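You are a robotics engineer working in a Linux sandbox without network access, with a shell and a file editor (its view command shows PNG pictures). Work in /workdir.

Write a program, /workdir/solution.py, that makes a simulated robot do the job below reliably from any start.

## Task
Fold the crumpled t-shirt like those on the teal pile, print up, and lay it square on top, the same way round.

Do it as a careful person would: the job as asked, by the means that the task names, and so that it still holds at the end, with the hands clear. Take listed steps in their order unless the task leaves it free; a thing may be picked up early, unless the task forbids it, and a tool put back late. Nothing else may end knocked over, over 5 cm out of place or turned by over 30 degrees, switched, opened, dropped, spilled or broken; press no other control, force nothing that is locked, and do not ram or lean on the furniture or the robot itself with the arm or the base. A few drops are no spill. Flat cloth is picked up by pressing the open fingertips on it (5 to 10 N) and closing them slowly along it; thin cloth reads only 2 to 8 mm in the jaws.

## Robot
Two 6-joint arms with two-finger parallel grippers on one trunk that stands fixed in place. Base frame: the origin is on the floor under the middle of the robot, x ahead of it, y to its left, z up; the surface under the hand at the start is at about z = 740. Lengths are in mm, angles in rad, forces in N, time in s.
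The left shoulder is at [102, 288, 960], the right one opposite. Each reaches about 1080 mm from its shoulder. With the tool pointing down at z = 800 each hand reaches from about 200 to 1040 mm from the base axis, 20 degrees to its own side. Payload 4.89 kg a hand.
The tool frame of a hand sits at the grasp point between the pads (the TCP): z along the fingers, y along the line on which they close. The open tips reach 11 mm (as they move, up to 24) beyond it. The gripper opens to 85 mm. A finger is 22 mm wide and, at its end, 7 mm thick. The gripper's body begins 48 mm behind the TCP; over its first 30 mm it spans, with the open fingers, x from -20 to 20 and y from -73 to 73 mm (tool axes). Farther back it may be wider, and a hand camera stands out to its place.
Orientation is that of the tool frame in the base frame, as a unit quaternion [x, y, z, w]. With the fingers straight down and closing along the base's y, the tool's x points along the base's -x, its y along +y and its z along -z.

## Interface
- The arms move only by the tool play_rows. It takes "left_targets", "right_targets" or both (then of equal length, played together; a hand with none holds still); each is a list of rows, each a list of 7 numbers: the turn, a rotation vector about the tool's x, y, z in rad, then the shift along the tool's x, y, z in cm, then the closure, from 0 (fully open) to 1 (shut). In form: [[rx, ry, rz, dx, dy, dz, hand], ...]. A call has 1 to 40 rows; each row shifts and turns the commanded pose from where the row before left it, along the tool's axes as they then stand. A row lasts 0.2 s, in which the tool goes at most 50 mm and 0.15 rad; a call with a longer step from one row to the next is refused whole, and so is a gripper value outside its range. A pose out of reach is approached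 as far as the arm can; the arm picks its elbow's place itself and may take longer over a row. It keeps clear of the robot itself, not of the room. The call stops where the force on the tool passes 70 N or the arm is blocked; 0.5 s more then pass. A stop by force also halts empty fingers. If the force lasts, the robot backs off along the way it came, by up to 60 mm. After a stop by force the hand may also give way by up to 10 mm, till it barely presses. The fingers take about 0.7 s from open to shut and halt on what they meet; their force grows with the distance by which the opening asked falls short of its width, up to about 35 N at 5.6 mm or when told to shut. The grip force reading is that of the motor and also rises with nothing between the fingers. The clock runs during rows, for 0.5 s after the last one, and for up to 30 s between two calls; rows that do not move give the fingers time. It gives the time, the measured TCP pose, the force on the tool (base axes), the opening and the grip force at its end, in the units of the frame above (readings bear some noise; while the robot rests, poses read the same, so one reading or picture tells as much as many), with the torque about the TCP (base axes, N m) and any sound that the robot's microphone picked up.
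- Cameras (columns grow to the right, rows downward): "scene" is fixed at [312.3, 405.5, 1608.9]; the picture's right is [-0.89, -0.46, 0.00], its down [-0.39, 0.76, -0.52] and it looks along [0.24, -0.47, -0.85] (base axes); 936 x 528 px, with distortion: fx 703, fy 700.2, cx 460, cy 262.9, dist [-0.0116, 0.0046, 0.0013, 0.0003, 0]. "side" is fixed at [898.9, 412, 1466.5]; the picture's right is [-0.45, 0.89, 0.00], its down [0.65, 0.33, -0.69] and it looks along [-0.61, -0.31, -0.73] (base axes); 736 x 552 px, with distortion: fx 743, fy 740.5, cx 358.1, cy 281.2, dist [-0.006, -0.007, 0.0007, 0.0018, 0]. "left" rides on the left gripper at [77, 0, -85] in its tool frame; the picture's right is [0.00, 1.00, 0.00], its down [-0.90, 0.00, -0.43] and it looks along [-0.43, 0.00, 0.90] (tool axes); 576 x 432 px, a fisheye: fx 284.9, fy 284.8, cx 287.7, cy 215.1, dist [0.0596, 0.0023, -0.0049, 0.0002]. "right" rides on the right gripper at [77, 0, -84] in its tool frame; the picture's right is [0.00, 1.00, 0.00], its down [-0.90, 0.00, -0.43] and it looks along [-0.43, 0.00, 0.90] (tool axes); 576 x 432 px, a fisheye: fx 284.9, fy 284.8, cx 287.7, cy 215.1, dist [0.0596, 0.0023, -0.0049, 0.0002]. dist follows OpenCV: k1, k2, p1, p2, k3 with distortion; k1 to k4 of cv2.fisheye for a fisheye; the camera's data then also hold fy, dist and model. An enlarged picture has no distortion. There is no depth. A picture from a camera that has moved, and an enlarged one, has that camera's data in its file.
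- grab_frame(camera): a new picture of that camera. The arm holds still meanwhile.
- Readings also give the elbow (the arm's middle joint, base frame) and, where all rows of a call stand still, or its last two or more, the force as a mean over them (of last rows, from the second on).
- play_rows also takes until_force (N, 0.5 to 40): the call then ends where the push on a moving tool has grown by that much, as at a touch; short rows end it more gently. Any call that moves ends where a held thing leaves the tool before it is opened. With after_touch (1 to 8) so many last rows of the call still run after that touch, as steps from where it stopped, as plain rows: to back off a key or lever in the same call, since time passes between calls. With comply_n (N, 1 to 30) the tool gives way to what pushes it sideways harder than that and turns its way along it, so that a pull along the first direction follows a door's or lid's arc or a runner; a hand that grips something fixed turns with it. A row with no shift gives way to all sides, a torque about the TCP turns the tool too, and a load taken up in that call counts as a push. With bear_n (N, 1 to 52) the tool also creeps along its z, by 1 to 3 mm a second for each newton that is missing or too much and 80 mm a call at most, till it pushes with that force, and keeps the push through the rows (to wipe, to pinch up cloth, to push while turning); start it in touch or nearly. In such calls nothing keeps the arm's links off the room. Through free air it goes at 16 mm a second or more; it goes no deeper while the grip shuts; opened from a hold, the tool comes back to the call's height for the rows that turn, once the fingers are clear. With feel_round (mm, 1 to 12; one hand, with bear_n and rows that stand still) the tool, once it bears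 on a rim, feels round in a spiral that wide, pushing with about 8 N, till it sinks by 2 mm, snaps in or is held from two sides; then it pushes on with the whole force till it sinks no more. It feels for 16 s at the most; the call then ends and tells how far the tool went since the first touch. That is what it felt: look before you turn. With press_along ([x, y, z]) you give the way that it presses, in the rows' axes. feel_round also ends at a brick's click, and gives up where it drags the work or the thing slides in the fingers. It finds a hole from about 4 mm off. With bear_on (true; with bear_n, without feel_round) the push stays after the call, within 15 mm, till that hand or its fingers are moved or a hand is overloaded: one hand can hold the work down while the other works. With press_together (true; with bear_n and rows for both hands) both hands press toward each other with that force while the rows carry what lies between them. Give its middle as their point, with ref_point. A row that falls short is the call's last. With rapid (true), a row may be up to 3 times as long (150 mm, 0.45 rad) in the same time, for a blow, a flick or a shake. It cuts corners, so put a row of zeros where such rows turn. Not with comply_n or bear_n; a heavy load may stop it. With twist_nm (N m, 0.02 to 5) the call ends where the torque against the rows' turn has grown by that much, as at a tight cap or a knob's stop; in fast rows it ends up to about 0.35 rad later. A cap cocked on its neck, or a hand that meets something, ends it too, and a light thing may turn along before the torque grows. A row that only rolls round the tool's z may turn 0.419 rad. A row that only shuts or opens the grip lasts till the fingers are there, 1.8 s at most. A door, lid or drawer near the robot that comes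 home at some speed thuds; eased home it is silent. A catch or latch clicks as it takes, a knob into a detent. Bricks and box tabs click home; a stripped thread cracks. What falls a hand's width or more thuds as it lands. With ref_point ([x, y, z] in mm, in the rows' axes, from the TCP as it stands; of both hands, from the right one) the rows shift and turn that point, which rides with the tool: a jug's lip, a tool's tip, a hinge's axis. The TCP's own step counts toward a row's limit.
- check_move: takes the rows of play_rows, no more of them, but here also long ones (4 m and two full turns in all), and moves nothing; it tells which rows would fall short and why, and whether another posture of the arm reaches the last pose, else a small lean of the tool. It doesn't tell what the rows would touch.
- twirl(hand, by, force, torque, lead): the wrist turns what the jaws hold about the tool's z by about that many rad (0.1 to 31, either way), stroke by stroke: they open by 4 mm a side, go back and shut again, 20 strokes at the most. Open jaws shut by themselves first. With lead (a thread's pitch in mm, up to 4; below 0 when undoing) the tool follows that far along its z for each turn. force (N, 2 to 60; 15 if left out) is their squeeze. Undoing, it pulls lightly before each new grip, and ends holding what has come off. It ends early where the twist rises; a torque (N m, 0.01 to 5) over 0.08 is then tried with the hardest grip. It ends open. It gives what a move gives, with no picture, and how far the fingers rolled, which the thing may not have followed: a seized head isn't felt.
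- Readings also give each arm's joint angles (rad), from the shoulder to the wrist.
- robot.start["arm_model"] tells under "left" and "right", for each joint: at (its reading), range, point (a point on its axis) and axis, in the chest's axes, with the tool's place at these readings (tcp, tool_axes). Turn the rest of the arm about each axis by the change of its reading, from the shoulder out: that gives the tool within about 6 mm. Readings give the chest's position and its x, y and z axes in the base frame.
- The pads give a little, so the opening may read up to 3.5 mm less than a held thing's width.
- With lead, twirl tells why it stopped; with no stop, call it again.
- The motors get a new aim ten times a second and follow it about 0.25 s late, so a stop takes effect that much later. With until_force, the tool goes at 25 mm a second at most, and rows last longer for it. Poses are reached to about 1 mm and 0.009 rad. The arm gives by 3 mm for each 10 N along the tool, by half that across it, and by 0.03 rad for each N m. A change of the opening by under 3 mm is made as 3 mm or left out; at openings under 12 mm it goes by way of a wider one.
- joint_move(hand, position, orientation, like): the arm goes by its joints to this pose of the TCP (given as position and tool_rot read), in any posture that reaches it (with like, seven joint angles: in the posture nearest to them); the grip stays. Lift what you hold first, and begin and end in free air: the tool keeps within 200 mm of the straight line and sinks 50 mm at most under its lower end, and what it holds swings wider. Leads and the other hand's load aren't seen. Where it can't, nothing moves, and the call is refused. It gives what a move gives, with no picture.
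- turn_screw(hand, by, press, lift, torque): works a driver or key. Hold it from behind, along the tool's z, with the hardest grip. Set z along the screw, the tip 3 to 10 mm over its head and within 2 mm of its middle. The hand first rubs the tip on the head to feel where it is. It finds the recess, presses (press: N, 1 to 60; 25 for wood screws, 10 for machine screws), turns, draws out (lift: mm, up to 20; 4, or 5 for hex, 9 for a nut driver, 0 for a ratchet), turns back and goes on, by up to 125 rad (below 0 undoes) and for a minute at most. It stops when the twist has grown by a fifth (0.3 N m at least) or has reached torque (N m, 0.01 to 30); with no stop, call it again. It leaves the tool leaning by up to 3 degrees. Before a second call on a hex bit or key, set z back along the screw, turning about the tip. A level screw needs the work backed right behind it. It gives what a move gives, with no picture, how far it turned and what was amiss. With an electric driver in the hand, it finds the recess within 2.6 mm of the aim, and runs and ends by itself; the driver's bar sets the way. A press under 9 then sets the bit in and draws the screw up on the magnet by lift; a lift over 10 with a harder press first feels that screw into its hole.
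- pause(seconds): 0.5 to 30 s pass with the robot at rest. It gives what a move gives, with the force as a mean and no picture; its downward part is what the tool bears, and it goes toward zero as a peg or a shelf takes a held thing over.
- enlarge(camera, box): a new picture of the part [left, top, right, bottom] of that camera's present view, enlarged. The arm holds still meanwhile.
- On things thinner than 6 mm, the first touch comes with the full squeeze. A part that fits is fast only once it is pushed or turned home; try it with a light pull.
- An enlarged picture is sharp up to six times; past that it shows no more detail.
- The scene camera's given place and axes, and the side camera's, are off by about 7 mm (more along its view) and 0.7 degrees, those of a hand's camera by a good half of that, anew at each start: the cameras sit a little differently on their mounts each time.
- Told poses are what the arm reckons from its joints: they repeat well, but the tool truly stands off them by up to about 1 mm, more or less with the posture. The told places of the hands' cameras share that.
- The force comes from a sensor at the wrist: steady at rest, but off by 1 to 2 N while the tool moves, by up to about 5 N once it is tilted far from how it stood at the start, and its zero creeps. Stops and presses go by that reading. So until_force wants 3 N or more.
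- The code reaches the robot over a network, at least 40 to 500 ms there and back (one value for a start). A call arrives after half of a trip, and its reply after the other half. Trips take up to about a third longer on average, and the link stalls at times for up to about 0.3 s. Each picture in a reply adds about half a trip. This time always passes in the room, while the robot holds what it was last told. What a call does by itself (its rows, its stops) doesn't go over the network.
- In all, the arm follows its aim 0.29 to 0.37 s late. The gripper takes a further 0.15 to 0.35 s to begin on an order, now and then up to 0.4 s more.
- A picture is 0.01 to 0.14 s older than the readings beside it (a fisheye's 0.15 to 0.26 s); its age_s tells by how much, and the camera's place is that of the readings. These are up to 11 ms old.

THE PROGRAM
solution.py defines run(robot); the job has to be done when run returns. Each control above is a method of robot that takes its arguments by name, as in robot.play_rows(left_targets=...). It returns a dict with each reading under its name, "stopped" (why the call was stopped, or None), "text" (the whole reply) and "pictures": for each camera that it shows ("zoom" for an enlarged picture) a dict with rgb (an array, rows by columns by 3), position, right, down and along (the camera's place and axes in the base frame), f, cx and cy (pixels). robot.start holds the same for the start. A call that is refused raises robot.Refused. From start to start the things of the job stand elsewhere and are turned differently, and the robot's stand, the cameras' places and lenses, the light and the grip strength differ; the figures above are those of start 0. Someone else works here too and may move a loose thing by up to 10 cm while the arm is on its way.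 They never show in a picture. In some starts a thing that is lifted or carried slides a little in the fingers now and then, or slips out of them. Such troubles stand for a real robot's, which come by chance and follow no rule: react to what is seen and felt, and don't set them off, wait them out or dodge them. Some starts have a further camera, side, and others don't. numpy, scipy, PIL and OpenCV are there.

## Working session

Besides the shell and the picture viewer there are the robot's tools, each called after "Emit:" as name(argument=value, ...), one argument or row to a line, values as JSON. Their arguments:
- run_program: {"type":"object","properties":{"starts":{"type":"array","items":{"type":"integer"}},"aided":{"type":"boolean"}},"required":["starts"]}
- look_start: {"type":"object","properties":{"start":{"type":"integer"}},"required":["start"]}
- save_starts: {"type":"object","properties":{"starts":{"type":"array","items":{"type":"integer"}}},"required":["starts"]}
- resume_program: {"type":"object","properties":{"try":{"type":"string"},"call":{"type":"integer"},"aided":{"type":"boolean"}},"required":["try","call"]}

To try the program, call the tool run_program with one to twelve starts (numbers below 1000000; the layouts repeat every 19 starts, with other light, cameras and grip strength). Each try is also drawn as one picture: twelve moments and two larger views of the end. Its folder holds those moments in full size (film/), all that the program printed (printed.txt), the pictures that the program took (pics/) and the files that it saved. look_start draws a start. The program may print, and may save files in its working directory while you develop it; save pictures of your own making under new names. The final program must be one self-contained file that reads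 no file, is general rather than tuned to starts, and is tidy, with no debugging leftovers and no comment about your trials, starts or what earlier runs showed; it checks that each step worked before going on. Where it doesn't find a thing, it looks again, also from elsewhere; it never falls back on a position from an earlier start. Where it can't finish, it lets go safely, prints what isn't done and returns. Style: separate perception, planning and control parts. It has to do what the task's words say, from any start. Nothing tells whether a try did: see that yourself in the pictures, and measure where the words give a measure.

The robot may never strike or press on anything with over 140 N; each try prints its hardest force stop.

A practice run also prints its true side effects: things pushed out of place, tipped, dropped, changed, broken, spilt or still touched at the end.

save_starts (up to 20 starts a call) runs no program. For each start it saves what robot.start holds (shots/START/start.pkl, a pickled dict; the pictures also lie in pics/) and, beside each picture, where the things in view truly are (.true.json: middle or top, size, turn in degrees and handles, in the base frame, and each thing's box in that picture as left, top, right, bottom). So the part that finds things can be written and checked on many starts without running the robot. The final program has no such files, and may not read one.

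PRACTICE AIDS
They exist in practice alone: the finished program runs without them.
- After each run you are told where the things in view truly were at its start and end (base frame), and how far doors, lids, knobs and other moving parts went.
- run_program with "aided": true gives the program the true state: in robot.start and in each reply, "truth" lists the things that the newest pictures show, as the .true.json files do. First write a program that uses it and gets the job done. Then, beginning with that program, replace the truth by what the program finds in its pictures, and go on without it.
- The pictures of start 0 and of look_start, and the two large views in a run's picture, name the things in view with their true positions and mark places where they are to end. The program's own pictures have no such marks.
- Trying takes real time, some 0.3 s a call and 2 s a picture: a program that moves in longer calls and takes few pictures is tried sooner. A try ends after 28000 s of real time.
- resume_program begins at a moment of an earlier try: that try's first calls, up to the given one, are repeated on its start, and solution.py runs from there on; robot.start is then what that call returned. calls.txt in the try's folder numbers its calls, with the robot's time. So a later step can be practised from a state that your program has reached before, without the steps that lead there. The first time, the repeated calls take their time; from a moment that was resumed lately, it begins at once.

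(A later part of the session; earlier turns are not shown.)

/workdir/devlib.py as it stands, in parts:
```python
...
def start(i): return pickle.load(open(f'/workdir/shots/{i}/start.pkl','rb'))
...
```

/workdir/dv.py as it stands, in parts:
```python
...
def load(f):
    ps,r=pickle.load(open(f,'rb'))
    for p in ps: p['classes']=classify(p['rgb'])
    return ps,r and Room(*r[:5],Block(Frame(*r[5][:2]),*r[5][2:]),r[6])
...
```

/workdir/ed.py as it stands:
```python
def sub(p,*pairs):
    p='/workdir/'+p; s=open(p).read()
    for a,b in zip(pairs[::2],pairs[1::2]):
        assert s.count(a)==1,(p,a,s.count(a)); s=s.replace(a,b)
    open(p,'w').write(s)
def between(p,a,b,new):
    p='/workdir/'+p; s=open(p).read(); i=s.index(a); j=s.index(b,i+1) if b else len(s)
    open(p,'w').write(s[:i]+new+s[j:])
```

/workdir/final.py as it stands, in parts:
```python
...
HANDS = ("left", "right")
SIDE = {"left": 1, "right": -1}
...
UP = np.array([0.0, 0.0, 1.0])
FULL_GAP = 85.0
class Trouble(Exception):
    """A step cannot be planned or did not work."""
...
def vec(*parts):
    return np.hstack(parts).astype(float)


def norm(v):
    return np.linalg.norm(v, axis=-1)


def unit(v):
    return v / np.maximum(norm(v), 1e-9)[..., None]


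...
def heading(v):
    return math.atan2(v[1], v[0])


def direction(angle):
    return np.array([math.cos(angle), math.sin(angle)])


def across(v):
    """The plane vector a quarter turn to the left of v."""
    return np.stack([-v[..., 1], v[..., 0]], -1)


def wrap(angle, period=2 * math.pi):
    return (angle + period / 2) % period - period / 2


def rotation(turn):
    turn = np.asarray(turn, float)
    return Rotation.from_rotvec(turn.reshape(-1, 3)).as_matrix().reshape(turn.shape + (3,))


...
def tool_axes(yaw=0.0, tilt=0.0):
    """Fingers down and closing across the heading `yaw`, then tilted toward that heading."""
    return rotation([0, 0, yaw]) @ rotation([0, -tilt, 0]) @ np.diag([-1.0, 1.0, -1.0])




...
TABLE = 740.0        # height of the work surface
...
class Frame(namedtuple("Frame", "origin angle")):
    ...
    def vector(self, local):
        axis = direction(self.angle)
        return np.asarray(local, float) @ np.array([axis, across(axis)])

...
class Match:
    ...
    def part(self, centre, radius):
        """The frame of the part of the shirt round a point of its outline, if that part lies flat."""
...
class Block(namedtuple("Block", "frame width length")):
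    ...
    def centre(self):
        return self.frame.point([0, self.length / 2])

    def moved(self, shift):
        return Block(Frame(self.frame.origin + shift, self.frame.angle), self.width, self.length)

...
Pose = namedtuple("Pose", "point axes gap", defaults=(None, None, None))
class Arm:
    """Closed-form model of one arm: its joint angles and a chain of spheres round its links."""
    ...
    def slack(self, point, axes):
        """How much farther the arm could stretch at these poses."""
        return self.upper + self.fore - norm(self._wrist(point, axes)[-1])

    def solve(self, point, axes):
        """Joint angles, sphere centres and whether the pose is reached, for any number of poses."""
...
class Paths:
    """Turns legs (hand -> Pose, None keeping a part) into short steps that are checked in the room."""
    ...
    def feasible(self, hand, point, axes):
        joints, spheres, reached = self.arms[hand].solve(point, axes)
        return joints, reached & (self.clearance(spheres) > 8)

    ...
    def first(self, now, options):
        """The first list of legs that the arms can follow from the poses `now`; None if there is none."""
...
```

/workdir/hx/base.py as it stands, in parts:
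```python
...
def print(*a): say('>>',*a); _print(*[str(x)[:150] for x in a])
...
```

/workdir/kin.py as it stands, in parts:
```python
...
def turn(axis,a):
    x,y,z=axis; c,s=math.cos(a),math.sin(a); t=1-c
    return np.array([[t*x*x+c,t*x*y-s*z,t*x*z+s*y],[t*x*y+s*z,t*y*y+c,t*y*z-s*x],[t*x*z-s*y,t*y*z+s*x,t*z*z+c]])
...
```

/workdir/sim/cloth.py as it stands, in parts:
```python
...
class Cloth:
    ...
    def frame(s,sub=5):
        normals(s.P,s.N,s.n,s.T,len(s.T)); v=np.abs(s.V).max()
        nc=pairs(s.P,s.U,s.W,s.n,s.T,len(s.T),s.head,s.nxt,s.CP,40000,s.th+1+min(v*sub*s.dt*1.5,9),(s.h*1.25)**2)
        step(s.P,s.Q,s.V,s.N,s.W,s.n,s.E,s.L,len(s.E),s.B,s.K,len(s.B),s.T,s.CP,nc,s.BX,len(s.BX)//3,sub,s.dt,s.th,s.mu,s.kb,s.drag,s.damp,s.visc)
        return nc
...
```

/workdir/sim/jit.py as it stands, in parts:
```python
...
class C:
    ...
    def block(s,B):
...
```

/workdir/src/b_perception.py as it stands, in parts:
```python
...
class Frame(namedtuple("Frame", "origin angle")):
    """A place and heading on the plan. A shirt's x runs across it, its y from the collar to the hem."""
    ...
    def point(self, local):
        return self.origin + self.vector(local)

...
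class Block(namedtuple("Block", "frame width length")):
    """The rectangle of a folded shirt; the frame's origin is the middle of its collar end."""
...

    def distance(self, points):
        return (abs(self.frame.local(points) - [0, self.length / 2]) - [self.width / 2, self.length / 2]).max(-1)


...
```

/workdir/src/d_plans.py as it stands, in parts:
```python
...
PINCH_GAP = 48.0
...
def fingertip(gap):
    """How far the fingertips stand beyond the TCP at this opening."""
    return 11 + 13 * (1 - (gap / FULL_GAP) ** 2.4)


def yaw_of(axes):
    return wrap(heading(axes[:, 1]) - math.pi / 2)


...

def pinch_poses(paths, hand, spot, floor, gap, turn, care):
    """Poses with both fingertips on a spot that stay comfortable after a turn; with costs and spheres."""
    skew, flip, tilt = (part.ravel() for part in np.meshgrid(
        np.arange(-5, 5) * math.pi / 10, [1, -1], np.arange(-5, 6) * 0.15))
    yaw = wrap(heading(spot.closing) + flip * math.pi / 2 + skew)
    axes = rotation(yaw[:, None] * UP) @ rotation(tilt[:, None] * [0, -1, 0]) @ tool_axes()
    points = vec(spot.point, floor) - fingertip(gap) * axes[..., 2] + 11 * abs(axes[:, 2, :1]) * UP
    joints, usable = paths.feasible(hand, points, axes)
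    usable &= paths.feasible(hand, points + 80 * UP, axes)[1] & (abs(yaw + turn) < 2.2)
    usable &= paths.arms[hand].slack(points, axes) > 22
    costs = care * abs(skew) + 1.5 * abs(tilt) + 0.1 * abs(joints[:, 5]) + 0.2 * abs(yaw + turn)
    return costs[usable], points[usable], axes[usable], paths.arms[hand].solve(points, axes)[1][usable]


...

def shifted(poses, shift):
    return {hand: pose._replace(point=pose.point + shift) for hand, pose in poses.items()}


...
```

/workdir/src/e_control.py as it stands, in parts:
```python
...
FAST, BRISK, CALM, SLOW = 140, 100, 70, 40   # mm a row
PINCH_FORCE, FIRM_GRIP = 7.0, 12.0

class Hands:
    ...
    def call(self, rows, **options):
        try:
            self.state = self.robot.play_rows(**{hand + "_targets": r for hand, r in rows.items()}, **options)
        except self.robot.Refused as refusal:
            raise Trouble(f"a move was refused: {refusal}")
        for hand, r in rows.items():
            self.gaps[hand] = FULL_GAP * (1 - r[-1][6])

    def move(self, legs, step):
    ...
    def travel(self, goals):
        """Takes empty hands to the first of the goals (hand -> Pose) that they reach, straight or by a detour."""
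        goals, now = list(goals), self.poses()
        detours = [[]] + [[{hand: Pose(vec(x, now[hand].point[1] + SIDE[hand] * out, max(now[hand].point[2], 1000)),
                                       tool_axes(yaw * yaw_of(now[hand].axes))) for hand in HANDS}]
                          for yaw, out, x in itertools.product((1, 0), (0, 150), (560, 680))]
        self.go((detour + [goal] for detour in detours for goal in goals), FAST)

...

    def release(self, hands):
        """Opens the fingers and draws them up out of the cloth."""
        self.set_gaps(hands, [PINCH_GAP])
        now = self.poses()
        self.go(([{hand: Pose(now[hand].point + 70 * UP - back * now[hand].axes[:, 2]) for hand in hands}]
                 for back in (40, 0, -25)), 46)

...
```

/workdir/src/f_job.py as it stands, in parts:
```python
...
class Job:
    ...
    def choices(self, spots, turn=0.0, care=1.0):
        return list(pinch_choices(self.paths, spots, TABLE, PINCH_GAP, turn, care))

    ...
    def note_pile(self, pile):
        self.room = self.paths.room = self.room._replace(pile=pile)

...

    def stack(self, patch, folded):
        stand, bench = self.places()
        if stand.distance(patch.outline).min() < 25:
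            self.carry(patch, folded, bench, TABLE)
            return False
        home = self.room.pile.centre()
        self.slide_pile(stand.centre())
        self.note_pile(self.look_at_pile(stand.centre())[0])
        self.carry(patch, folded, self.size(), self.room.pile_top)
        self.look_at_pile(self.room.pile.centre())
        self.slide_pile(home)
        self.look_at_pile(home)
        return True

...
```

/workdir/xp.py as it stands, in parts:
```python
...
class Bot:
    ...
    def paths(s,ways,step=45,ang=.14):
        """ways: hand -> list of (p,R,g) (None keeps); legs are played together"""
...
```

```bash
cd /workdir; cat ed.py t_tow.py dv.py | head -90; cat lk.py sn.py sm.sh; sed -n 1,200p sim/mock.py | cut -c1-190
```

```text
def sub(p,*pairs):
    p='/workdir/'+p; s=open(p).read()
    for a,b in zip(pairs[::2],pairs[1::2]):
        assert s.count(a)==1,(p,a,s.count(a)); s=s.replace(a,b)
    open(p,'w').write(s)
def between(p,a,b,new):
    p='/workdir/'+p; s=open(p).read(); i=s.index(a); j=s.index(b,i+1) if b else len(s)
    open(p,'w').write(s[:i]+new+s[j:])
from dv import *
st=pickle.load(open('shots/12/start.pkl','rb')); P=Paths(st)
ys=np.arange(-700,701,50)
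def ok(far,xc,y,z,span=245,show=False):
    sol={}
    for h in HANDS:
        x=xc+(span/2 if h==far else -span/2)
        tx,ty,yaw=(a.ravel() for a in np.meshgrid(np.arange(-3,6)*.2,np.arange(-5,6)*.2,[0]))
        axes=rotation(np.c_[ty,-tx,0*tx])@tool_axes(0)
        pts=vec(x,y,z)-24*axes[...,2]
        j,sp,r=P.arms[h].solve(pts,axes); r&=(P.arms[h].slack(pts,axes)>15)&((sp[...,2]-Arm.RADII).min(-1)>745)
        sol[h]=sp[r],np.hypot(tx,ty)[r],np.c_[tx,ty][r]
    (a,ca,ta),(b,cb,tb)=sol['left'],sol['right']
    if not len(a) or not len(b): return ' -'
    ap=(norm(a[:,None,4:,None]-b[None,:,None,4:])-Arm.RADII[4:,None]-Arm.RADII[4:]).min((2,3))
    c=np.where(ap>32,np.maximum(ca[:,None],cb),9)
    return ' x' if c.min()==9 else f'{c.min()*10:2.0f}'
print(' '*16,' '.join(f'{y//10:3d}' for y in ys))
for far in HANDS:
    for xc in (480,560,650,750):
        for z in (745,980): print(f'{far:5s} x{xc} z{z} ',' '.join(' '+ok(far,xc,y,z) for y in ys))
import pickle,glob,time,sys,re
for f in ('a_geometry','b_perception','c_arms','d_plans'): exec(compile(open(f'/workdir/src/{f}.py').read(),f,'exec'))
from devlib import load_pic, sheet, ortho
sys.path.insert(0,'/workdir/sim')
PILES={0:(502,-374),1:(652,-624),2:(502,-324),3:(452,-324),4:(652,-524),5:(452,-374),6:(652,-424),7:(752,-524),8:(702,-474),9:(452,-524),10:(652,-524),11:(602,-574),12:(452,-624),13:(502,-574),14:(552,-924),15:(452,-524),16:(702,-674),17:(502,-324),18:(452,-524)}
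def load(f):
    ps,r=pickle.load(open(f,'rb'))
    for p in ps: p['classes']=classify(p['rgb'])
    return ps,r and Room(*r[:5],Block(Frame(*r[5][:2]),*r[5][2:]),r[6])
def number(f): return int(re.search(r'start(\d+)',f).group(1))
"""lk.py cols scale dir[:first[:count]]... : sheet of the looks with the match"""
from dv import *
def tile(f,k=3.,wide=False):
    ps,r=load(f)
    if r is None: return
    pl=Plan(ps,(r.front-12,r.right),(r.back,r.left)); pa=pl.patches(r.pile.distance(pl.grid)>45)
    x1=r.back+10; y1=r.left+20; y0=r.right if wide else r.pile.centre()[1]+120
    im=np.ascontiguousarray(ortho(ps[0],744,(r.front-40,x1),(y0,y1),k,False)); uv=lambda q:(int((y1-q[1])/k),int((x1-q[0])/k)); t=''
    if pa:
        p=pa[0]; m=Match(p,pl.squares(p))
        for q,ok in list(zip(m.frame.point(SHIRT.outline),m.fits(m.frame)))[::2]: cv2.circle(im,uv(q),1,(0,255,0) if ok else (0,0,255),-1)
        for g in (1,-1):
            sd=Side(m,g)
            for h,c in ((sd.seam_hold(),(255,0,255)),(sd.fold_hold(282),(0,255,255))):
                for sp in h.spots if h else []: cv2.line(im,uv(sp.point-20*sp.closing),uv(sp.point+20*sp.closing),c,2)
        t=f'q{m.quality:.0f} {"UP" if m.print_up else ""} a{p.area/1000:.0f}'
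    cv2.putText(im,f'{number(f)}:{f[-7:-4]} '+t,(3,12),0,.45,(255,0,0),1); return im
if __name__=='__main__':
    ims=[]
    for a in sys.argv[3:]:
        d,*o=a.split(':'); o=[int(x) for x in o]+[0,99][len(o):]
        fs=[f for f in sorted(glob.glob(d+'/p*.pkl')) if int(f[-7:-4])>=o[0]]
        ims+=[t for t in (tile(f,float(sys.argv[2])) for f in fs[:o[1]]) if t is not None]
    cv2.imwrite('v/a.png',sheet(ims,int(sys.argv[1])))
"""sn.py dir cols width [glob] : sheet of the snaps"""
import cv2,glob,sys,numpy as np
from devlib import sheet
d=sys.argv[1]; w=int(sys.argv[3]); ims=[]
for f in sorted(glob.glob(d+'/'+(sys.argv[4] if len(sys.argv)>4 else 's*.jpg'))):
    im=cv2.imread(f); im=cv2.resize(im,(w,int(w*im.shape[0]/im.shape[1])),interpolation=cv2.INTER_AREA); im=(255*(im/255.)**.7).astype('u1'); cv2.putText(im,f.split('/')[-1][:-4],(3,15),0,.5,(0,255,255),1); ims.append(im)
h=max(i.shape[0] for i in ims); ims=[cv2.copyMakeBorder(i,0,h-i.shape[0],0,0,0) for i in ims]
cv2.imwrite('v/a.png',sheet(ims,int(sys.argv[2])))
#!/bin/bash
for d in "$@"; do echo -n "${d##*/}: "; grep -E "^(match|DO|>>|folded|pile|WHY)" $d/log.txt | cut -c1-160 | sed -E "s/match //; s/area ([0-9]+)[0-9]{3}\.0/a\1/; s/Trying again//; s/up False/-/; s/up True/UP/; s/DO //; s/'//g" | tr '\n' ';' | cut -c1-${W:-700}; echo; done
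"""Offline stand-in for the robot: rough cloth, kinematics and pictures."""
import sys, os, math, pickle, json, numpy as np, cv2
sys.path[:0]=['/workdir','/workdir/sim']
from cloth import *
from kin import *
from devlib import project, start as real_start
H=('left','right'); TZ=740.
PILES={0:(502,-374),1:(652,-624),2:(502,-324),3:(452,-324),4:(652,-524),5:(452,-374),6:(652,-424),7:(752,-524),8:(702,-474),9:(452,-524),10:(652,-524),11:(602,-574),12:(452,-624),13:(502,-57
def tipz(gap): return 11+13*(1-(min(gap,85)/85)**2.4)
def slerp(R0,R1,t):
    w=rotvec(R0.T@R1); a=np.linalg.norm(w); return R0 if a<1e-9 else R0@turn(w/a,a*t)
def box_mesh(lo,hi,h=9):
    V=[];T=[]
    for ax in range(3):
        a,b=(ax+1)%3,(ax+2)%3; na,nb=[int((hi[k]-lo[k])/h)+2 for k in (a,b)]
        for c in (lo[ax],hi[ax]):
            g=np.zeros((na,nb,3)); g[...,ax]=c; g[...,a]=np.linspace(lo[a],hi[a],na)[:,None]; g[...,b]=np.linspace(lo[b],hi[b],nb)
            T.append(quads(na,nb)+sum(len(v) for v in V)); V.append(g.reshape(-1,3))
    return np.vstack(V),np.vstack(T)
def quads(na,nb):
    i=np.arange(na*nb).reshape(na,nb); a,b,c,d=i[:-1,:-1].ravel(),i[1:,:-1].ravel(),i[1:,1:].ravel(),i[:-1,1:].ravel()
    return np.vstack([np.c_[a,b,c],np.c_[a,c,d]])
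def tube(a,b,r):
    d=b-a; L=np.linalg.norm(d); d=d/L; u=np.cross(d,[.3,.5,.81]); u/=np.linalg.norm(u); v=np.cross(d,u)
    t=np.r_[-r*.7,np.linspace(-r*.5,L+r*.5,int(L/40)+2),L+r*.7]; rr=np.r_[0,np.full(len(t)-2,r),0]; an=np.linspace(0,2*np.pi,11)
    g=a+t[:,None,None]*d+rr[:,None,None]*(np.cos(an)[:,None]*u+np.sin(an)[:,None]*v); return g.reshape(-1,3),quads(len(t),11)
def seg_dist(a,b,c,d):
    t=np.linspace(0,1,9)[:,None]; P=a+(b-a)*t; e=d-c; u=np.clip((P-c)@e/(e@e),0,1)[:,None]; return np.linalg.norm(P-c-u*e,axis=1).min()
TEAL=np.array([42,98,108.])
def front_tex(x,y):
    """x across (viewer's right), y below the top"""
    c=np.tile(TEAL,(len(x),1)); sq=(y>163)&(y<227)
    for x0,col in ((-70,(205,175,30)),(0,(205,208,205)),(70,(200,95,35))): c[sq&(abs(x-x0)<32)&~((abs(x-x0)<5)&(abs(y-195)<18))]=col
    c[(y>243)&(y<272)&(abs(x)<102)&(np.sin(x*.35+y*.2)>-.2)]=(190,200,200)
    r=np.hypot(x/95,y/100); c[(abs(r-1)<.03)|(abs(r-.8)<.02)]*=.8
    return c
class Refused(Exception): pass
class Robot:
    Refused=Refused
    def __init__(s,no,seed=0,out=None,state=None,crumple='tip',slip=0.):
        s.rng=np.random.default_rng(no*1000+seed); st=real_start(no%19); s.real=st; s.out=out; s.slip=slip
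        s.pile=np.array(PILES[no%19],float); s.e=s.pile[0]-255; s.yr=s.pile[1]-268; s.yl=s.yr+1456
        s.arm={h:UR(st,h) for h in H}; s.cmd={h:(np.array(st[h+'_position']),Rot.from_quat(st[h+'_tool_rot']).as_matrix()) for h in H}
        s.at=dict(s.cmd); s.gap={h:85. for h in H}; s.want={h:85. for h in H}; s.held={h:None for h in H}; s.t=0; s.calls=0; s.calm=0; s.events=[]; s.film=[]; s.active=0
        s.mount={h:(s.rng.normal(0,2,3),Rot.from_rotvec(s.rng.normal(0,.004,3)).as_matrix()) for h in H}
        s.tint=s.rng.uniform(.6,1.05)*s.rng.uniform(.94,1.06,3)
        c=s.c=Cloth(); px,py=s.pile; s.top=779
        s.setboxes=lambda px,py:c.boxes([((s.e,s.yr-50,700),(s.e+850,s.yl,TZ),c.mut),((px-186,py-143,700),(px+186,py+143,s.top),.6),((s.e+800,-3e3,0),(3e3,3e3,3e3),.2),((-3e3,-3e3,0),(3e3,s.
        s.setboxes(px,py)
        if os.environ.get('FLAT'):
            g=1 if seed%2 else -1; a=s.rng.normal(0,.05); X=np.c_[c.uv-[0,332],c.uv[:,0]*0]@turn(Z,a+(0 if g>0 else math.pi)).T
            c.P[:,:3]=X+[max(s.e+340,650),np.clip(0,py+590,s.yl-400),743]-c.O
        elif state is not None: c.P[:,:3]=state-c.O
        else:
            t=[t for f in ('left','right') for t in json.load(open(f'/workdir/shots/{no%19}/pics/000_{f}.true.json'))['things']][0]
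            f=f'/workdir/sim/heaps/{seed%24}.npy'
            X=np.load(f)@turn(Z,s.rng.uniform(0,6.28)).T; X[:,:2]+=np.array(t['centre'][:2])-X[:,:2].mean(0); X[:,0]+=max(0,s.e+20-X[:,0].min()); c.P[:,:3]=X-c.O
        s.calm=100; s.start=s.reading(); s.start['arm_model']=st['arm_model']; s.start['pictures']={h:s.picture(h) for h in H}
    def links(s,h,pose=None):
        p,R=pose or s.at[h]; q=s.arm[h].solve(p,R)[0]; P=s.arm[h].num.fk(q)[2]; W=p-242*R[:,2]; lat=P[1]-P[0]
        return [(P[0],P[1],62),(P[1],P[2]+lat*.95,55),(P[2]+lat*.95,P[2],60),(P[2],P[3],45),(P[3],P[4],45),(P[4],W,45),(W,p-75*R[:,2],42),(p+R@[40,0,-110],p+R@[85,0,-100],14)]
    def tick(s,goal,T):
        c=s.c; n=max(1,round(T/.02)); frm=dict(s.cmd)
        for k in range(1,n+1):
            touch=False
            for h in H:
                p,R=s.at[h]
                if h in goal:
                    gp=frm[h][0]+(goal[h][0]-frm[h][0])*k/n; gR=slerp(frm[h][1],goal[h][1],k/n)
                else: gp,gR=s.cmd[h]
                p=p+(gp-p)*.18; R=slerp(R,gR,.18); s.at[h]=(p,R)
                tp=p+R[:,2]*11
                if s.gap[h]>80 and tp[2]<TZ+16 and abs(tp[0]-s.pile[0])<150 and 120<abs(tp[1]-s.pile[1])<153:
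                    d=(153-abs(tp[1]-s.pile[1]))*np.sign(s.pile[1]-tp[1]); X=c.X
                    if (abs(X[:,:2].mean(0)-s.pile)<150).all(): c.P[:,1]+=d
                    s.pile[1]+=d; s.setboxes(*s.pile)
                g0=s.gap[h]; hd=s.held[h]; lo=0 if hd is None else hd['gap']
                s.gap[h]=g=float(np.clip(max(s.want[h],lo),g0-2.4,g0+2.4))
                if hd is not None and (s.want[h]>hd['g0'] or g>g0 and g>lo+6): s.drop(h); hd=None
                if hd is None and g<g0-.01 and p[2]<1900:
                    l=(c.X-p)@R; m=(abs(l[:,0])<14+c.h*.2)&(abs(l[:,1])<g0/2+3+c.h*.2)&(l[:,2]<tipz(g0)+4+11*abs(R[2,0]))&(l[:,2]>-22)&(c.W>0)
                    if m.sum()>=2 and g0>14:
                        i=np.nonzero(m)[0]; hd=s.held[h]=dict(i=i,l=l[i],g0=g0,gap=min(3+.45*len(i),12)); c.W[i]=0; c.U[i,3]=1
                if hd is not None:
                    if s.slip and p[2]>850 and s.rng.random()<s.slip*.02: s.drop(h); s.events.append(f'slip {h} {s.t:.0f}'); s.lost=h; continue
                    l=hd['l'].copy(); f=min(1,g/hd['g0']); half=hd['g0']/2+4
                    l[:,2]-=.75*math.sqrt(1-f*f)*np.maximum(half-abs(l[:,1]),0); l[:,1]*=f
                    c.V[hd['i'],:3]=(p+l@R.T-c.X[hd['i']])/.02; touch=True
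            if touch: s.calm=0
            if s.calm<25:
                for _ in range(4): c.frame()
                s.active+=.02; s.quiet=getattr(s,'quiet',0)+1 if not touch else 0
                s.calm=s.calm+1 if np.percentile(np.abs(c.V).max(1),98)<25 or s.quiet>120 and c.X[:,2].max()<950 else 0
            s.t+=.02
        for h in goal: s.cmd[h]=goal[h]
    def taut(s):
        a,b=(s.c.uv[s.held[h]['i']] for h in H); return np.linalg.norm(a[:,None]-b,axis=2).min()-10
    def drop(s,h): i=s.held[h]['i']; s.c.W[i]=1; s.c.U[i,3]=0; s.held[h]=None; s.calm=0
    def floor(s,p):
        z=s.top if abs(p[0]-s.pile[0])<186 and abs(p[1]-s.pile[1])<147 and p[2]>785 else TZ if p[0]>s.e-5 else 0
        X=s.c.X; m=(np.hypot(*(X[:,:2]-p[:2]).T)<30)&(X[:,2]<z+60)&(s.c.W>0)
        return z+min(m.sum()*.35,25)
    def low(s,h,p,R): return p[2]-tipz(s.gap[h])*abs(R[2,2])-11*abs(R[2,0])-(s.gap[h]/2+7)*abs(R[2,1])
    def reading(s,stopped=None,extra='',force=None):
        r=dict(stopped=stopped,text=extra,pictures={},clock=round(s.t,1))
        for h in H:
            p,R=s.at[h]; r[h+'_position']=p.round(1).tolist(); r[h+'_tool_rot']=Rot.from_matrix(R).as_quat().round(3).tolist()
            f=s.rng.normal(0,.3,3)+[0,0,(force or {}).get(h,0)]
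            o=H[1-H.index(h)]
            if s.held[h] and s.held[o]:
                d=s.at[o][0]-p; L=np.linalg.norm(s.c.uv[s.held[h]['i']][:,None]-s.c.uv[s.held[o]['i']],axis=2).min()+25; f+=d/np.linalg.norm(d)*max(0,np.linalg.norm(d)-L)*.15
            r[h+'_contact_force']=f.round(1).tolist(); r[h+'_mean force']=f.round(2).tolist(); r[h+'_finger_gap']=round(s.gap[h],1); r[h+'_grip_force']=30. if s.want[h]<1 else 0.
            q=s.arm[h].solve(p,R)[0]; r[h+'_joint angles']=np.insert(q,2,0).tolist()
        r['chest position']=[0,0,960]; r['chest axes']=np.eye(3).tolist(); r['truth']=s.truth(); return r
    def truth(s):
        c=s.c; X=c.X; f=lambda *u:X[np.argmin(np.linalg.norm(c.uv-u,axis=1))].round().tolist(); hx=HALF[1][0]; sx,sy=max(HALF)
        im=np.zeros((700,800),'u1')
        for t in np.round((X[:,:2]+[0,1200])/3).astype('i4')[c.T]: cv2.fillConvexPoly(im,t,1)
        return [dict(name='teal t-shirt',centre=X.mean(0).round().tolist(),corners=[X[np.argmin(X[:,2])].tolist()],own_corners=[f(-hx,0),f(hx,0),f(sx,sy),f(-sx,sy)],neck=f(*HALF[-1]),lies_op
    def play_rows(s,left_targets=None,right_targets=None,rapid=False,bear_n=None,until_force=None):
        rows={h:r for h,r in zip(H,(left_targets,right_targets)) if r is not None}; s.calls+=1; s.lost=None
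        n=len(next(iter(rows.values()))); lim=3 if rapid else 1; json.dumps(rows)
        if not 1<=n<=40 or any(len(r)!=n for r in rows.values()): raise Refused('row count')
        for r in rows.values():
            r=np.array(r)
            if np.linalg.norm(r[:,3:6],axis=1).max()>5*lim or np.linalg.norm(r[:,:3],axis=1).max()>.15*lim or r[:,6].min()<0 or r[:,6].max()>1: raise Refused('step too long')
        stopped=None; extra=''; force={}; s.tick({},.1)
        for k in range(n):
            goal={}; T=.2
            for h,r in rows.items():
                p,R=s.cmd[h]; r=np.array(r[k]); p1=p+R@r[3:6]*10; R1=R@Rot.from_rotvec(r[:3]).as_matrix()
                q0=s.arm[h].solve(p,R)[0]; q1=s.arm[h].solve(p1,R1)[0]
                if not s.arm[h].ok(p1,R1,816) or abs(q1-q0).max()>1.5: extra=f'{h} hand out of reach, approached as far as the arm can: row {k+1} {q1.round(2)}'; break
                T=max(T,abs(q1-q0).max()/1.3); still=abs(r[:6]).max()<1e-3
                s.want[h]=85*(1-r[6])
                if still: T=max(T,abs(s.gap[h]-max(s.want[h],5))/120+.25*(abs(s.gap[h]-s.want[h])>13))
                if until_force: T=max(T,np.linalg.norm(p1-p)/25)
                deep=s.floor(p1)-s.low(h,p1,R1)
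                if bear_n:
                    if s.held[h] is None and deep>-60: p1=p1+R1[:,2]*-deep/abs(R1[2,2]); T=max(T,-deep/16)
                    force[h]=bear_n
                elif deep>0 and s.held[h] is None:
                    force[h]=deep*3.3
                    if until_force and deep>1: p1=p1+[0,0,deep-1]; stopped='touch'; force[h]=until_force
                    elif s.low(h,p1,R1)<TZ-15: p1=p1+[0,0,deep]; stopped='the force on the tool passed its limit'; s.events.append(f'FORCE {h} {s.t:.0f}')
                goal[h]=(p1,R1)
            if extra: s.events.append(extra); break
            if until_force and len(goal)==2 and s.held['left'] and s.held['right']:
                span=np.linalg.norm(goal['left'][0]-goal['right'][0]); was=np.linalg.norm(s.cmd['left'][0]-s.cmd['right'][0]); most=s.taut()+until_force/.15
                if span>most:
                    f=np.clip((most-was)/(span-was+1e-6),0,1); goal={h:(s.cmd[h][0]+(g[0]-s.cmd[h][0])*f,g[1]) for h,g in goal.items()}; stopped='touch'; T*=max(f,.1)
            L={h:s.links(h,goal.get(h,s.cmd[h])) for h in H}
            if min(seg_dist(a,b,c,d)-r-q for a,b,r in L['left'][1:] for c,d,q in L['right'][1:])<15: stopped='the arm was blocked (arm near the other arm)'; s.events.append(f'ARMS {s.t:.0f}'
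            for h in goal:
                for j,(a,b,r) in enumerate(L[h]):
                    for x in (a,b):
                        if x[0]+r>s.e+800 or x[1]-r<s.yr or (x[2]-r<TZ and x[0]>s.e) or (j>2 and x[0]-r<150 and x[2]-r<800): stopped='the arm was blocked'; s.events.append(f'WALL {h} link {j
            if stopped and stopped!='touch': break
            s.tick(goal,T)
            if s.lost: stopped='the held thing left the tool'
            if stopped: break
        s.tick({},.5); s.snap(); return s.reading(stopped,extra,force)
    def snap(s): s.film.append((s.calls,s.t,s.c.X.astype('f4'),{h:s.at[h][0] for h in H}))
    def pause(s,seconds): s.calls+=1; s.tick({},seconds); return s.reading()
    def camera(s,h,true=False):
        p,R=s.at[h]; d={k:v for k,v in s.real['pictures'][h].items() if k!='rgb'}; dp,dR=s.mount[h] if true else (np.zeros(3),np.eye(3))
        d.update(position=p+R@([77,0,-85]+dp),right=R@dR@[0,1,0],down=R@dR@[-.903,0,-.43],along=R@dR@[-.43,0,.903]); return d
    def picture(s,h,box=None):
        cam=s.camera(h,True); told=s.camera(h); w,ht=576,432
        def rays(u,v):
            x,y=(u-cam['cx'])/cam['f'],(v-cam['cy'])/cam['fy']; r=np.hypot(x,y)+1e-9; th=r.copy(); k=cam['dist']
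            for _ in range(4): th=r/(1+k[0]*th**2+k[1]*th**4+k[2]*th**6)
            return np.stack([x/r*np.sin(th),y/r*np.sin(th),np.cos(th)],-1)
        if box is None:
            if not hasattr(s,'_rays'): s._rays=rays(*np.meshgrid(np.arange(w)*1.,np.arange(ht)*1.))
            D=s._rays
        else:
            D=rays(np.array([box[0],box[2],box[0],box[2]])*1.,np.array([box[1],box[1],box[3],box[3]])*1.); D=D[:,:2]/D[:,2:]; lo,hi=D.min(0),D.max(0); f=576/(hi-lo).max(); m=(lo+hi)/2; ht=57
            for d in (cam,told): d.update(f=f,cx=288-m[0]*f,cy=288-m[1]*f); [d.pop(k) for k in ('fy','dist','model')]
            u,v=np.meshgrid(np.arange(w),np.arange(ht)); D=np.stack([(u-cam['cx'])/f,(v-cam['cy'])/f,u*0+1.],-1); D/=np.linalg.norm(D,axis=2)[...,None]
        told['rgb']=s.render(cam,D,h); return told
    def render(s,cam,D,own=None):
        ht,w=D.shape[:2]; D=(D.reshape(-1,3)@np.array([cam['right'],cam['down'],cam['along']])).astype('f4'); o=cam['position'].astype('f4'); Zb=np.full(w*ht,1e4,'f4'); col=np.full((w*ht,3),
        def plane(ax,val,inside,colour):
            t=(val-o[ax])/(D[:,ax]+1e-9); i=np.nonzero((t>0)&(t<Zb))[0]; P=o+D[i]*t[i,None]; m=inside(P[:,0],P[:,1],P[:,2]); i=i[m]; Zb[i]=t[i]; col[i]=colour(P[m]) if callable(colour) else 
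        px,py=s.pile; yes=lambda x,y,z:x<1e9
        plane(2,TZ,lambda x,y,z:(x>s.e)&(y<s.yl),(222,222,218)); plane(0,s.e+800,yes,lambda P:np.where(abs(P[:,2:]-TZ-3)<6,120,175)); plane(1,s.yr,yes,lambda P:np.where(abs(P[:,2:]-TZ-3)<6,1
        plane(2,TZ-10,lambda x,y,z:(x>s.e+240)&(y>s.yl+15)&(y<s.yl+900),(165,195,155)); plane(2,797,lambda x,y,z:(x<150)&(x>-200)&(abs(y)<560),30)
        for z,(dx,dy) in ((745,(17,5)),(752,(17,5)),(759,(17,5)),(765,(0,0)),(772,(0,0)),(779,(0,0))):
            plane(2,z,lambda x,y,z:(abs(y-py-dy)<143)&(x-px-dx>-186)&(x-px-dx<np.interp(abs(y-py-dy),[0,50,82,100,143],[168,172,186,172,160])),(lambda P:front_tex(py-P[:,1],px+186-P[:,0])) i
        O=np.zeros((w*ht,4),'f4'); O2=O.copy(); I=np.full(w*ht,-1,'i4')
        def draw(V,T,A,A2):
            u,v=project(cam,V); I[:]=-1; raster(v4(np.c_[u,v,np.linalg.norm(V-o,axis=1)]),v4(A),v4(A2),np.ascontiguousarray(T,'i4'),len(T),Zb,O,O2,I,w,ht); return np.nonzero(I>=0)[0]
        c=s.c; normals(c.P,c.N,c.n,c.T,len(c.T)); i=draw(c.X,c.T,c.uv,c.N[:,:3]); fr=I[i]%2==0
        col[i]=TEAL; col[i[fr]]=front_tex(O[i[fr],0],outline()[:,1].max()-O[i[fr],1]); col[i]*=(.62+.38*abs(O2[i,2:3]))
        for h in H:
            p,R=s.at[h]; g=s.gap[h]/2; tz=tipz(2*g); V=[];T=[];C=[]
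            parts=[(box_mesh(*b),28) for b in (((-11,g,tz-38),(11,g+7,tz)),((-11,-g-7,tz-38),(11,-g,tz)),((-18,g,-60),(18,g+28,tz-38)),((-18,-g-28,-60),(18,-g,tz-38)),((-30,-37,-100),(30,37,
            parts=[((m[0]@R.T+p,m[1]),k) for m,k in parts]+[(tube(*l),k) for l,k in zip(s.links(h)[:6 if h==own else 8],(70,170,(120,175,215),170,(120,175,215),70,35,30))]
            for (v,t),k in parts: T.append(t+sum(len(x) for x in V)); V.append(v); C.append(np.ones((len(v),3))*k)
```

```bash
cd /workdir; export OMP_NUM_THREADS=1; cat > /tmp/e.py <<'EOF'
from ed import *
between('src/d_plans.py','def pinch_poses(','def shifted(','''def best_poses(paths, options, gap):
    """From each hand's options (costs, points, axes), those that the arms can take at once, the best first."""
    usable = {}
    for hand, (costs, points, axes) in options.items():
        keep = paths.feasible(hand, points, axes)[1] & (paths.arms[hand].slack(points, axes) > 22) & (costs < np.inf)
        usable[hand] = costs[keep], points[keep], axes[keep], paths.arms[hand].solve(points, axes)[1][keep, 4:]
    costs, points, axes, spheres = zip(*usable.values())
    total = costs[0]
    if len(options) == 2:
        apart = norm(spheres[0][:, None, :, None] - spheres[1][:, None]) - Arm.RADII[4:, None] - Arm.RADII[4:]
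        apart = apart.min((2, 3))
        total = costs[0][:, None] + costs[1] + 0.02 * np.maximum(90 - apart, 0) + np.where(apart < 35, np.inf, 0)
    for flat in np.argsort(total, None)[:24]:
        if total.flat[flat] < np.inf:
            picks = zip(options, points, axes, np.unravel_index(flat, total.shape))
            yield total.flat[flat], {hand: Pose(p[k], a[k], gap) for hand, p, a, k in picks}


def pinch_options(paths, hand, spot, turn, care):
    """Poses with both fingertips on a spot that stay comfortable after a turn."""
    skew, flip, tilt = (part.ravel() for part in np.meshgrid(
        np.arange(-5, 5) * math.pi / 10, [1, -1], np.arange(-5, 6) * 0.15))
    yaw = wrap(heading(spot.closing) + flip * math.pi / 2 + skew)
    axes = rotation(yaw[:, None] * UP) @ rotation(tilt[:, None] * [0, -1, 0]) @ tool_axes()
    points = vec(spot.point, TABLE) - fingertip(PINCH_GAP) * axes[..., 2] + 11 * abs(axes[:, 2, :1]) * UP
    joints, usable = paths.feasible(hand, points + 80 * UP, axes)
    costs = care * abs(skew) + 1.5 * abs(tilt) + 0.1 * abs(joints[:, 5]) + 0.2 * abs(yaw + turn)
    return np.where(usable & (abs(yaw + turn) < 2.2), costs, np.inf), points, axes


def pinch_choices(paths, spots, turn=0.0, care=1.0):
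    """Poses (hand -> Pose) for pinching the spots (hand -> Spot) at once, with their cost, the best first."""
    options = {hand: pinch_options(paths, hand, spot, turn, care) for hand, spot in spots.items()}
    return list(best_poses(paths, options, PINCH_GAP))


def tow_legs(paths, poses, stops):
    """Legs that take two holding hands' fingertips through stops (hand -> point), as upright as they can be."""
    leans = np.array([[a, b, 0] for a, b in itertools.product(np.arange(-5, 6) * 0.15, repeat=2) if math.hypot(a, b) < 0.8])
    axes = {hand: rotation(leans) @ tool_axes(yaw_of(poses[hand].axes)) for hand in HANDS}
    legs = []
    for stop in stops:
        options = {hand: (norm(leans) ** 2 + norm(axes[hand][..., 2] - poses[hand].axes[:, 2]) ** 2,
                          stop[hand] - fingertip(0) * axes[hand][..., 2], axes[hand]) for hand in HANDS}
        found = paths.first(poses, ([leg] for _, leg in best_poses(paths, options, 0.0)))
        if not found:
            return None
        legs += found
        poses = found[0]
    return legs


''')
sub('src/f_job.py','return list(pinch_choices(self.paths, spots, TABLE, PINCH_GAP, turn, care))','return pinch_choices(self.paths, spots, turn, care)')
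EOF
PYTHONPATH=. python3 /tmp/e.py
cat > t_clamp.py <<'EOF'
from dv import *
st=pickle.load(open('shots/12/start.pkl','rb')); P=Paths(st)
print(P.arms['left'].limits.round(2))
def best(x,y,ang,sides,offs=(0,0),wall=-1200):
    # pile at heading ang (0 = home: collar +x); sides: outward normal heading of each hand's side at home
    out={}
    opts={}
    for h,sd,o in zip(HANDS,sides,offs):
        half=186 if abs(math.sin(sd))<.5 else 143
        n=direction(sd+ang); tip=vec(vec(x,y)+n*half+across(n)*o,746)
        opts[h]=tip,heading(-n)
    return opts
def check(x,y,sides,offs,tilts,flips,turn):
    m=1e9; sl=1e9
    angs=np.linspace(0,turn,10); sp={}
    for h,sd,o,t,f in zip(HANDS,sides,offs,tilts,flips):
        half=186 if abs(math.sin(sd))<.5 else 143
        pts=[];ax=[]
        for a in angs:
            n=direction(sd+a); A=tool_axes(heading(-n)+f*math.pi,t*(1-2*f)); ax.append(A); pts.append(vec(vec(x,y)+n*(half+11)+across(n)*o,750)-11*A[:,2])
        pts=np.array(pts);ax=np.array(ax)
        j,s,r=P.arms[h].solve(pts,ax)
        if not r.all() or abs(np.diff(j,axis=0)).max()>1 or P.arms[h].slack(pts,ax).min()<20: return -99
        sp[h]=s
    return (norm(sp['left'][:,:,None]-sp['right'][:,None])-Arm.RADII[:,None]-Arm.RADII).min()
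pi=math.pi
for x,y in ((522,-150),(522,-300),(522,-400),(630,-300),(680,-200),(680,-350)):
  for name,sides in (('long',(pi/2,-pi/2)),('short Lfar',(0,pi)),('short Rfar',(pi,0))):
    res=[]
    for tilts in itertools.product((.45,.25,0),repeat=2):
        r=max((check(x,y,sides,offs,tilts,fl,pi/2),offs,fl) for offs in itertools.product((-70,0,70),repeat=2) if offs[0]==-offs[1] for fl in itertools.product((0,1),repeat=2))
        res.append(f'{r[0]:4.0f}')
    print(x,y,f'{name:11s}',*res)
EOF
python3 t_clamp.py
```

```text
[[-2.97  2.97]
 [-1.66  1.95]
 [ 0.03  2.86]
 [-1.15  4.76]
 [-2.97  2.97]
 [-3.05  3.05]]
522 -150 long          89  107  120   81  106  127   99  127  105
522 -150 short Lfar   -99  -99  -99  -99  -99  122  -99  -99  160
522 -150 short Rfar   -99  -99  -99  -99  -99  -99  -54  -52  -71
522 -300 long          11   28   42   35   52   66   62   88   99
522 -300 short Lfar   -99  -99  -99  -99  -99  -99  -99  -99  -99
522 -300 short Rfar   -99  -99  -99  -99  -99  -99  -99  -99  -99
522 -400 long           3   14   16    5   20   32   31   46   59
522 -400 short Lfar   -99  -99  -99  -99  -99  -99  -99  -99  -99
522 -400 short Rfar   -99  -99  -99  -99  -99  -99  -99  -99  -99
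630 -300 long          12   49   82   19   60   95   31   81   98
630 -300 short Lfar   -99  -99  -99  -99  -99  -99  -99  -99  -99
630 -300 short Rfar   -99  -99  -99  -99  -99  -99  -99  -99  -99
680 -200 long         -99   40   97  -99   46   98  -99   57  101
680 -200 short Lfar   -99  -99  -99  -99  -99  -99  -99  -99  -99
680 -200 short Rfar   -99  -99  -99  -99  -99  -99  -99  -99  -99
680 -350 long          -9   41   77  -20   45   83  -16   52   58
680 -350 short Lfar   -99  -99  -99  -99  -99  -99  -99  -99  -99
680 -350 short Rfar   -99  -99  -99  -99  -99  -99  -99  -99  -99
```

```bash
cd /workdir; export OMP_NUM_THREADS=1; cat > /tmp/e.py <<'EOF'
from ed import *
between('src/d_plans.py','def pushes(',None,'''def beside(block, side, tilt, clear=0.0):
    """Open fingertips side by side at the foot of a block's long side, leaning away from it."""
    out = block.frame.vector([side, 0])
    flip = out[1] < -0.7 or out[0] > 0.7
    axes = tool_axes(heading(out if flip else -out), -tilt if flip else tilt)
    tips = vec(block.centre() + out * (block.width / 2 + 11 * math.cos(tilt) + clear), TABLE + 5 + 11 * abs(math.sin(tilt)))
    return Pose(tips - fingertip(FULL_GAP) * axes[:, 2], axes, FULL_GAP)


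def pushes(pile, shift):
    """Ways for one hand to slide the pile sideways along the table."""
    side = -np.sign(shift @ pile.frame.vector([1, 0]))
    for tilt, hand in itertools.product((0.45, 0.3, 0.15, 0, -0.12, -0.24), HANDS[::-1]):
        first, last = {hand: beside(pile, side, tilt, 25)}, {hand: beside(pile.moved(shift), side, tilt, 30)}
        yield [shifted(first, 130 * UP), first, {hand: beside(pile.moved(shift), side, tilt)}, last, shifted(last, 130 * UP)]


def carried(poses, centre, shift, turn):
    """Legs that shift and turn two hands as one body about a point between them."""
    legs = []
    for share in np.linspace(0, 1, 10)[1:]:
        spin = rotation(share * turn * UP)
        legs.append({hand: Pose(vec(centre + share * shift, 0) + spin @ (pose.point - vec(centre, 0)), spin @ pose.axes)
                     for hand, pose in poses.items()})
    return legs
''')
EOF
PYTHONPATH=. python3 /tmp/e.py
cat > t_clamp.py <<'EOF'
from dv import *
st=pickle.load(open('shots/12/start.pkl','rb')); P=Paths(st)
pi=math.pi
def check(x,y,turn,tilts,flips,x0):
    sp={}
    for h,sd,t,f in zip(HANDS,(pi/2,-pi/2),tilts,flips):
        pts=[];ax=[]
        for s in np.linspace(0,1,10):
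            n=direction(sd+s*turn); A=tool_axes(heading(-n)+f*pi,t*(1-2*f)); ax.append(A); pts.append(vec(vec(x0+(x-x0)*s,y)+n*(143+11+25),750)-11*A[:,2])
        pts=np.array(pts);ax=np.array(ax)
        j,s,r=P.arms[h].solve(pts,ax)
        if not r.all() or abs(np.diff(j,axis=0)).max()>1 or P.arms[h].slack(pts,ax).min()<20: return -99
        sp[h]=s
    return (norm(sp['left'][:,:,None]-sp['right'][:,None])-Arm.RADII[:,None]-Arm.RADII).min()
for x0,x,y in ((452,522,-200),(452,522,-380),(652,579,-380),(752,679,-290)):
  for fl in itertools.product((0,1),repeat=2):
    print(x0,x,y,fl,*[f'{check(x,y,pi/2,t,fl,x0):4.0f}' for t in itertools.product((.45,.25,0),repeat=2)])
EOF
python3 t_clamp.py
```

```text
452 522 -200 (0, 0)  -99  -99   32  -99  -99   51  -99  -99   95
452 522 -200 (0, 1)    2   18   32   20   37   51   40   70   95
452 522 -200 (1, 0)  -99  -99  -99  -99  -99  -99  -99  -99  -99
452 522 -200 (1, 1)  -99  -99  -99  -99  -99  -99  -99  -99  -99
452 522 -380 (0, 0)  -99  -99  -99  -99  -99  -99  -99  -99  -99
452 522 -380 (0, 1)  -28  -25  -23  -26  -11    2   -7   10   23
452 522 -380 (1, 0)  -99  -99  -99  -99  -99  -99  -99  -99  -99
452 522 -380 (1, 1)  -99  -99  -99  -99  -99  -99  -99  -99  -99
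652 579 -380 (0, 0)  -99  -99  -99  -99  -99  -99  -99  -99  -99
652 579 -380 (0, 1)  -19    0   16  -18    2   18    4   37   52
652 579 -380 (1, 0)  -99  -99  -99  -99  -99  -99  -99  -99  -99
652 579 -380 (1, 1)  -99  -99  -99  -99  -99  -99  -99  -99  -99
752 679 -290 (0, 0)  -99  -99  -99  -99  -99  -99  -99  -99  -99
752 679 -290 (0, 1)  -99   -1   47  -99   14   56  -99   20   68
752 679 -290 (1, 0)  -99  -99  -99  -99  -99  -99  -99  -99  -99
752 679 -290 (1, 1)  -99  -99  -99  -99  -99  -99  -99  -99  -99
```

```bash
cd /workdir; export OMP_NUM_THREADS=1; cat > /tmp/e.py <<'EOF'
from ed import *
between('src/d_plans.py','def beside(','def carried(','''def beside(block, side, tilt, facing, along=0.0, clear=0.0):
    """Open fingertips side by side at the foot of a block's long side, leaning away from it."""
    axes = tool_axes(heading(block.frame.vector([facing, 0])), -tilt * side * facing)
    touch = block.frame.point([side * (block.width / 2 + 11 * math.cos(tilt) + clear), block.length / 2 - along])
    return Pose(vec(touch, TABLE + 5 + 11 * abs(math.sin(tilt))) - fingertip(FULL_GAP) * axes[:, 2], axes, FULL_GAP)


def pushes(pile, shift):
    """Ways for one hand to slide the pile sideways along the table."""
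    side, goal = -np.sign(shift @ pile.frame.vector([1, 0])), pile.moved(shift)
    for tilt, hand in itertools.product((0.45, 0.3, 0.15, 0, -0.12, -0.24), HANDS[::-1]):
        first, home, last = ({hand: beside(block, side, tilt, -1, clear=clear)}
                             for block, clear in ((pile, 25), (goal, 0), (goal, 30)))
        yield [shifted(first, 130 * UP), first, home, last, shifted(last, 130 * UP)]


def turns(pile, goal):
    """Ways for both hands to take the pile by its long sides and to turn it onto a block's place."""
    turn = wrap(goal.frame.angle - pile.frame.angle)
    facing = -np.sign(math.sin(2 * pile.frame.angle + turn)) * -np.sign(math.sin(pile.frame.angle + turn / 2))
    for tilts, along in itertools.product(((0.25, 0.25), (0.1, 0.25), (0.25, 0.1), (0.1, 0.1), (0, 0)), (0, 55, 110)):
        near, held, last = ({hand: beside(block, SIDE[hand], tilt, facing, along, clear) for hand, tilt in zip(HANDS, tilts)}
                            for block, clear in ((pile, 25), (pile, 0), (goal, 25)))
        yield [shifted(near, 90 * UP), near, held, *carried(held, pile, goal), last, shifted(last, 90 * UP)]


''')
between('src/d_plans.py','def carried(',None,'''def carried(poses, block, goal):
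    """Legs that take two hands along with a block as it turns and slides onto another's place."""
    turn, legs = wrap(goal.frame.angle - block.frame.angle), []
    for share in np.linspace(0, 1, 10)[1:]:
        spin, centre = rotation(share * turn * UP), block.centre() + share ** 2 * (goal.centre() - block.centre())
        legs.append({hand: Pose(vec(centre, 0) + spin @ (pose.point - vec(block.centre(), 0)), spin @ pose.axes)
                     for hand, pose in poses.items()})
    return legs
''')
sub('src/d_plans.py','facing = -np.sign(math.sin(2 * pile.frame.angle + turn)) * -np.sign(math.sin(pile.frame.angle + turn / 2))','facing = np.sign(math.cos(pile.frame.angle + turn / 2))')
sub('src/b_perception.py','''    def distance(self, points):
        return (abs''','''    def placed(self, centre, angle):
        return Block(Frame(Frame(vec(centre), angle).point([0, -self.length / 2]), angle), self.width, self.length)

    def distance(self, points):
        return (abs''')
sub('src/e_control.py','''    def release(self''','''    def clamp(self, poses):
        """Closes in from both sides toward the poses, and a little past them, until both hands press."""
        now, rows = self.poses(), {}
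        for hand, pose in poses.items():
            inward = unit(pose.point - now[hand].point) @ now[hand].axes
            rows[hand] = [[0.0, 0.0, 0.0, *(inward * step / 10).tolist(), 0.0] for step in [5] * 2 + [2] * 14]
        self.call(rows, until_force=CLAMP_FORCE)
        if not self.state["stopped"]:
            raise Trouble("the hands did not meet the pile")

    def release(self''','PINCH_FORCE, FIRM_GRIP = 7.0, 12.0','PINCH_FORCE, CLAMP_FORCE, FIRM_GRIP = 7.0, 7.0, 12.0')
sub('src/f_job.py','''    def stack(self''','''    def turn_pile(self, goal):
        pile = self.room.pile
        self.paths.room = self.room._replace(pile_top=TABLE)
        try:
            legs = next((legs for legs in turns(pile, goal) if self.paths.first(legs[0], [legs[1:]])), None)
            if not legs:
                raise Trouble("the hands cannot turn the pile")
            self.hands.travel(legs[:1])
            self.hands.move(legs[1:2], 40)
            self.hands.clamp(legs[2])
            self.hands.move(carried(self.hands.poses(), pile, goal), 30)
            pile = goal
            self.hands.move(legs[-2:], 40)
        finally:
            self.note_pile(pile)

    def stack(self''')
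EOF
PYTHONPATH=. python3 /tmp/e.py
cat > t_clamp.py <<'EOF'
from dv import *
st=pickle.load(open('shots/12/start.pkl','rb')); P=Paths(st)
B=Block(None,282,360)
for x0,x,y,a in ((452,522,-200,math.pi),(452,522,-380,math.pi),(652,579,-380,math.pi),(752,679,-290,math.pi),(552,522,0,0),(702,629,100,0)):
    p=B.placed((x0,y),math.pi/2); g=B.placed((x,y+60*(1 if a else -1)),a); t=time.time()
    print(x0,x,y,[k for k,l in enumerate(turns(p,g)) if P.first(l[0],[l[1:]])],[k for k,l in enumerate(turns(g,p)) if P.first(l[0],[l[1:]])],round(time.time()-t,1))
EOF
python3 t_clamp.py
```

```text
452 522 -200 [0, 1, 2, 3, 4, 5, 6, 7, 8, 9, 10, 11, 12, 13, 14] [0, 1, 2, 3, 4, 5, 6, 7, 8, 9, 10, 11, 12, 13, 14] 0.1
452 522 -380 [10, 11, 12, 13, 14] [0, 1, 2, 3, 4, 5, 6, 7, 8, 9, 10, 11, 12, 13, 14] 0.1
652 579 -380 [10, 11, 12, 13, 14] [0, 1, 2, 3, 4, 5, 6, 7, 8, 9, 10, 11, 12, 13, 14] 0.1
752 679 -290 [12, 13, 14] [0, 1, 2, 3, 4, 5, 6, 7, 8, 9, 10, 11, 12, 13, 14] 0.1
552 522 0 [0, 1, 2, 3, 4, 5, 6, 7, 8, 9, 10, 11, 12, 13, 14] [0, 1, 2, 3, 4, 5, 6, 7, 8, 9, 10, 11, 12, 13, 14] 0.1
702 629 100 [1, 2, 3, 4, 5, 7, 8, 9, 10, 11, 12, 13, 14] [0, 1, 2, 3, 4, 5, 6, 7, 8, 9, 10, 11, 12, 13, 14] 0.1
```

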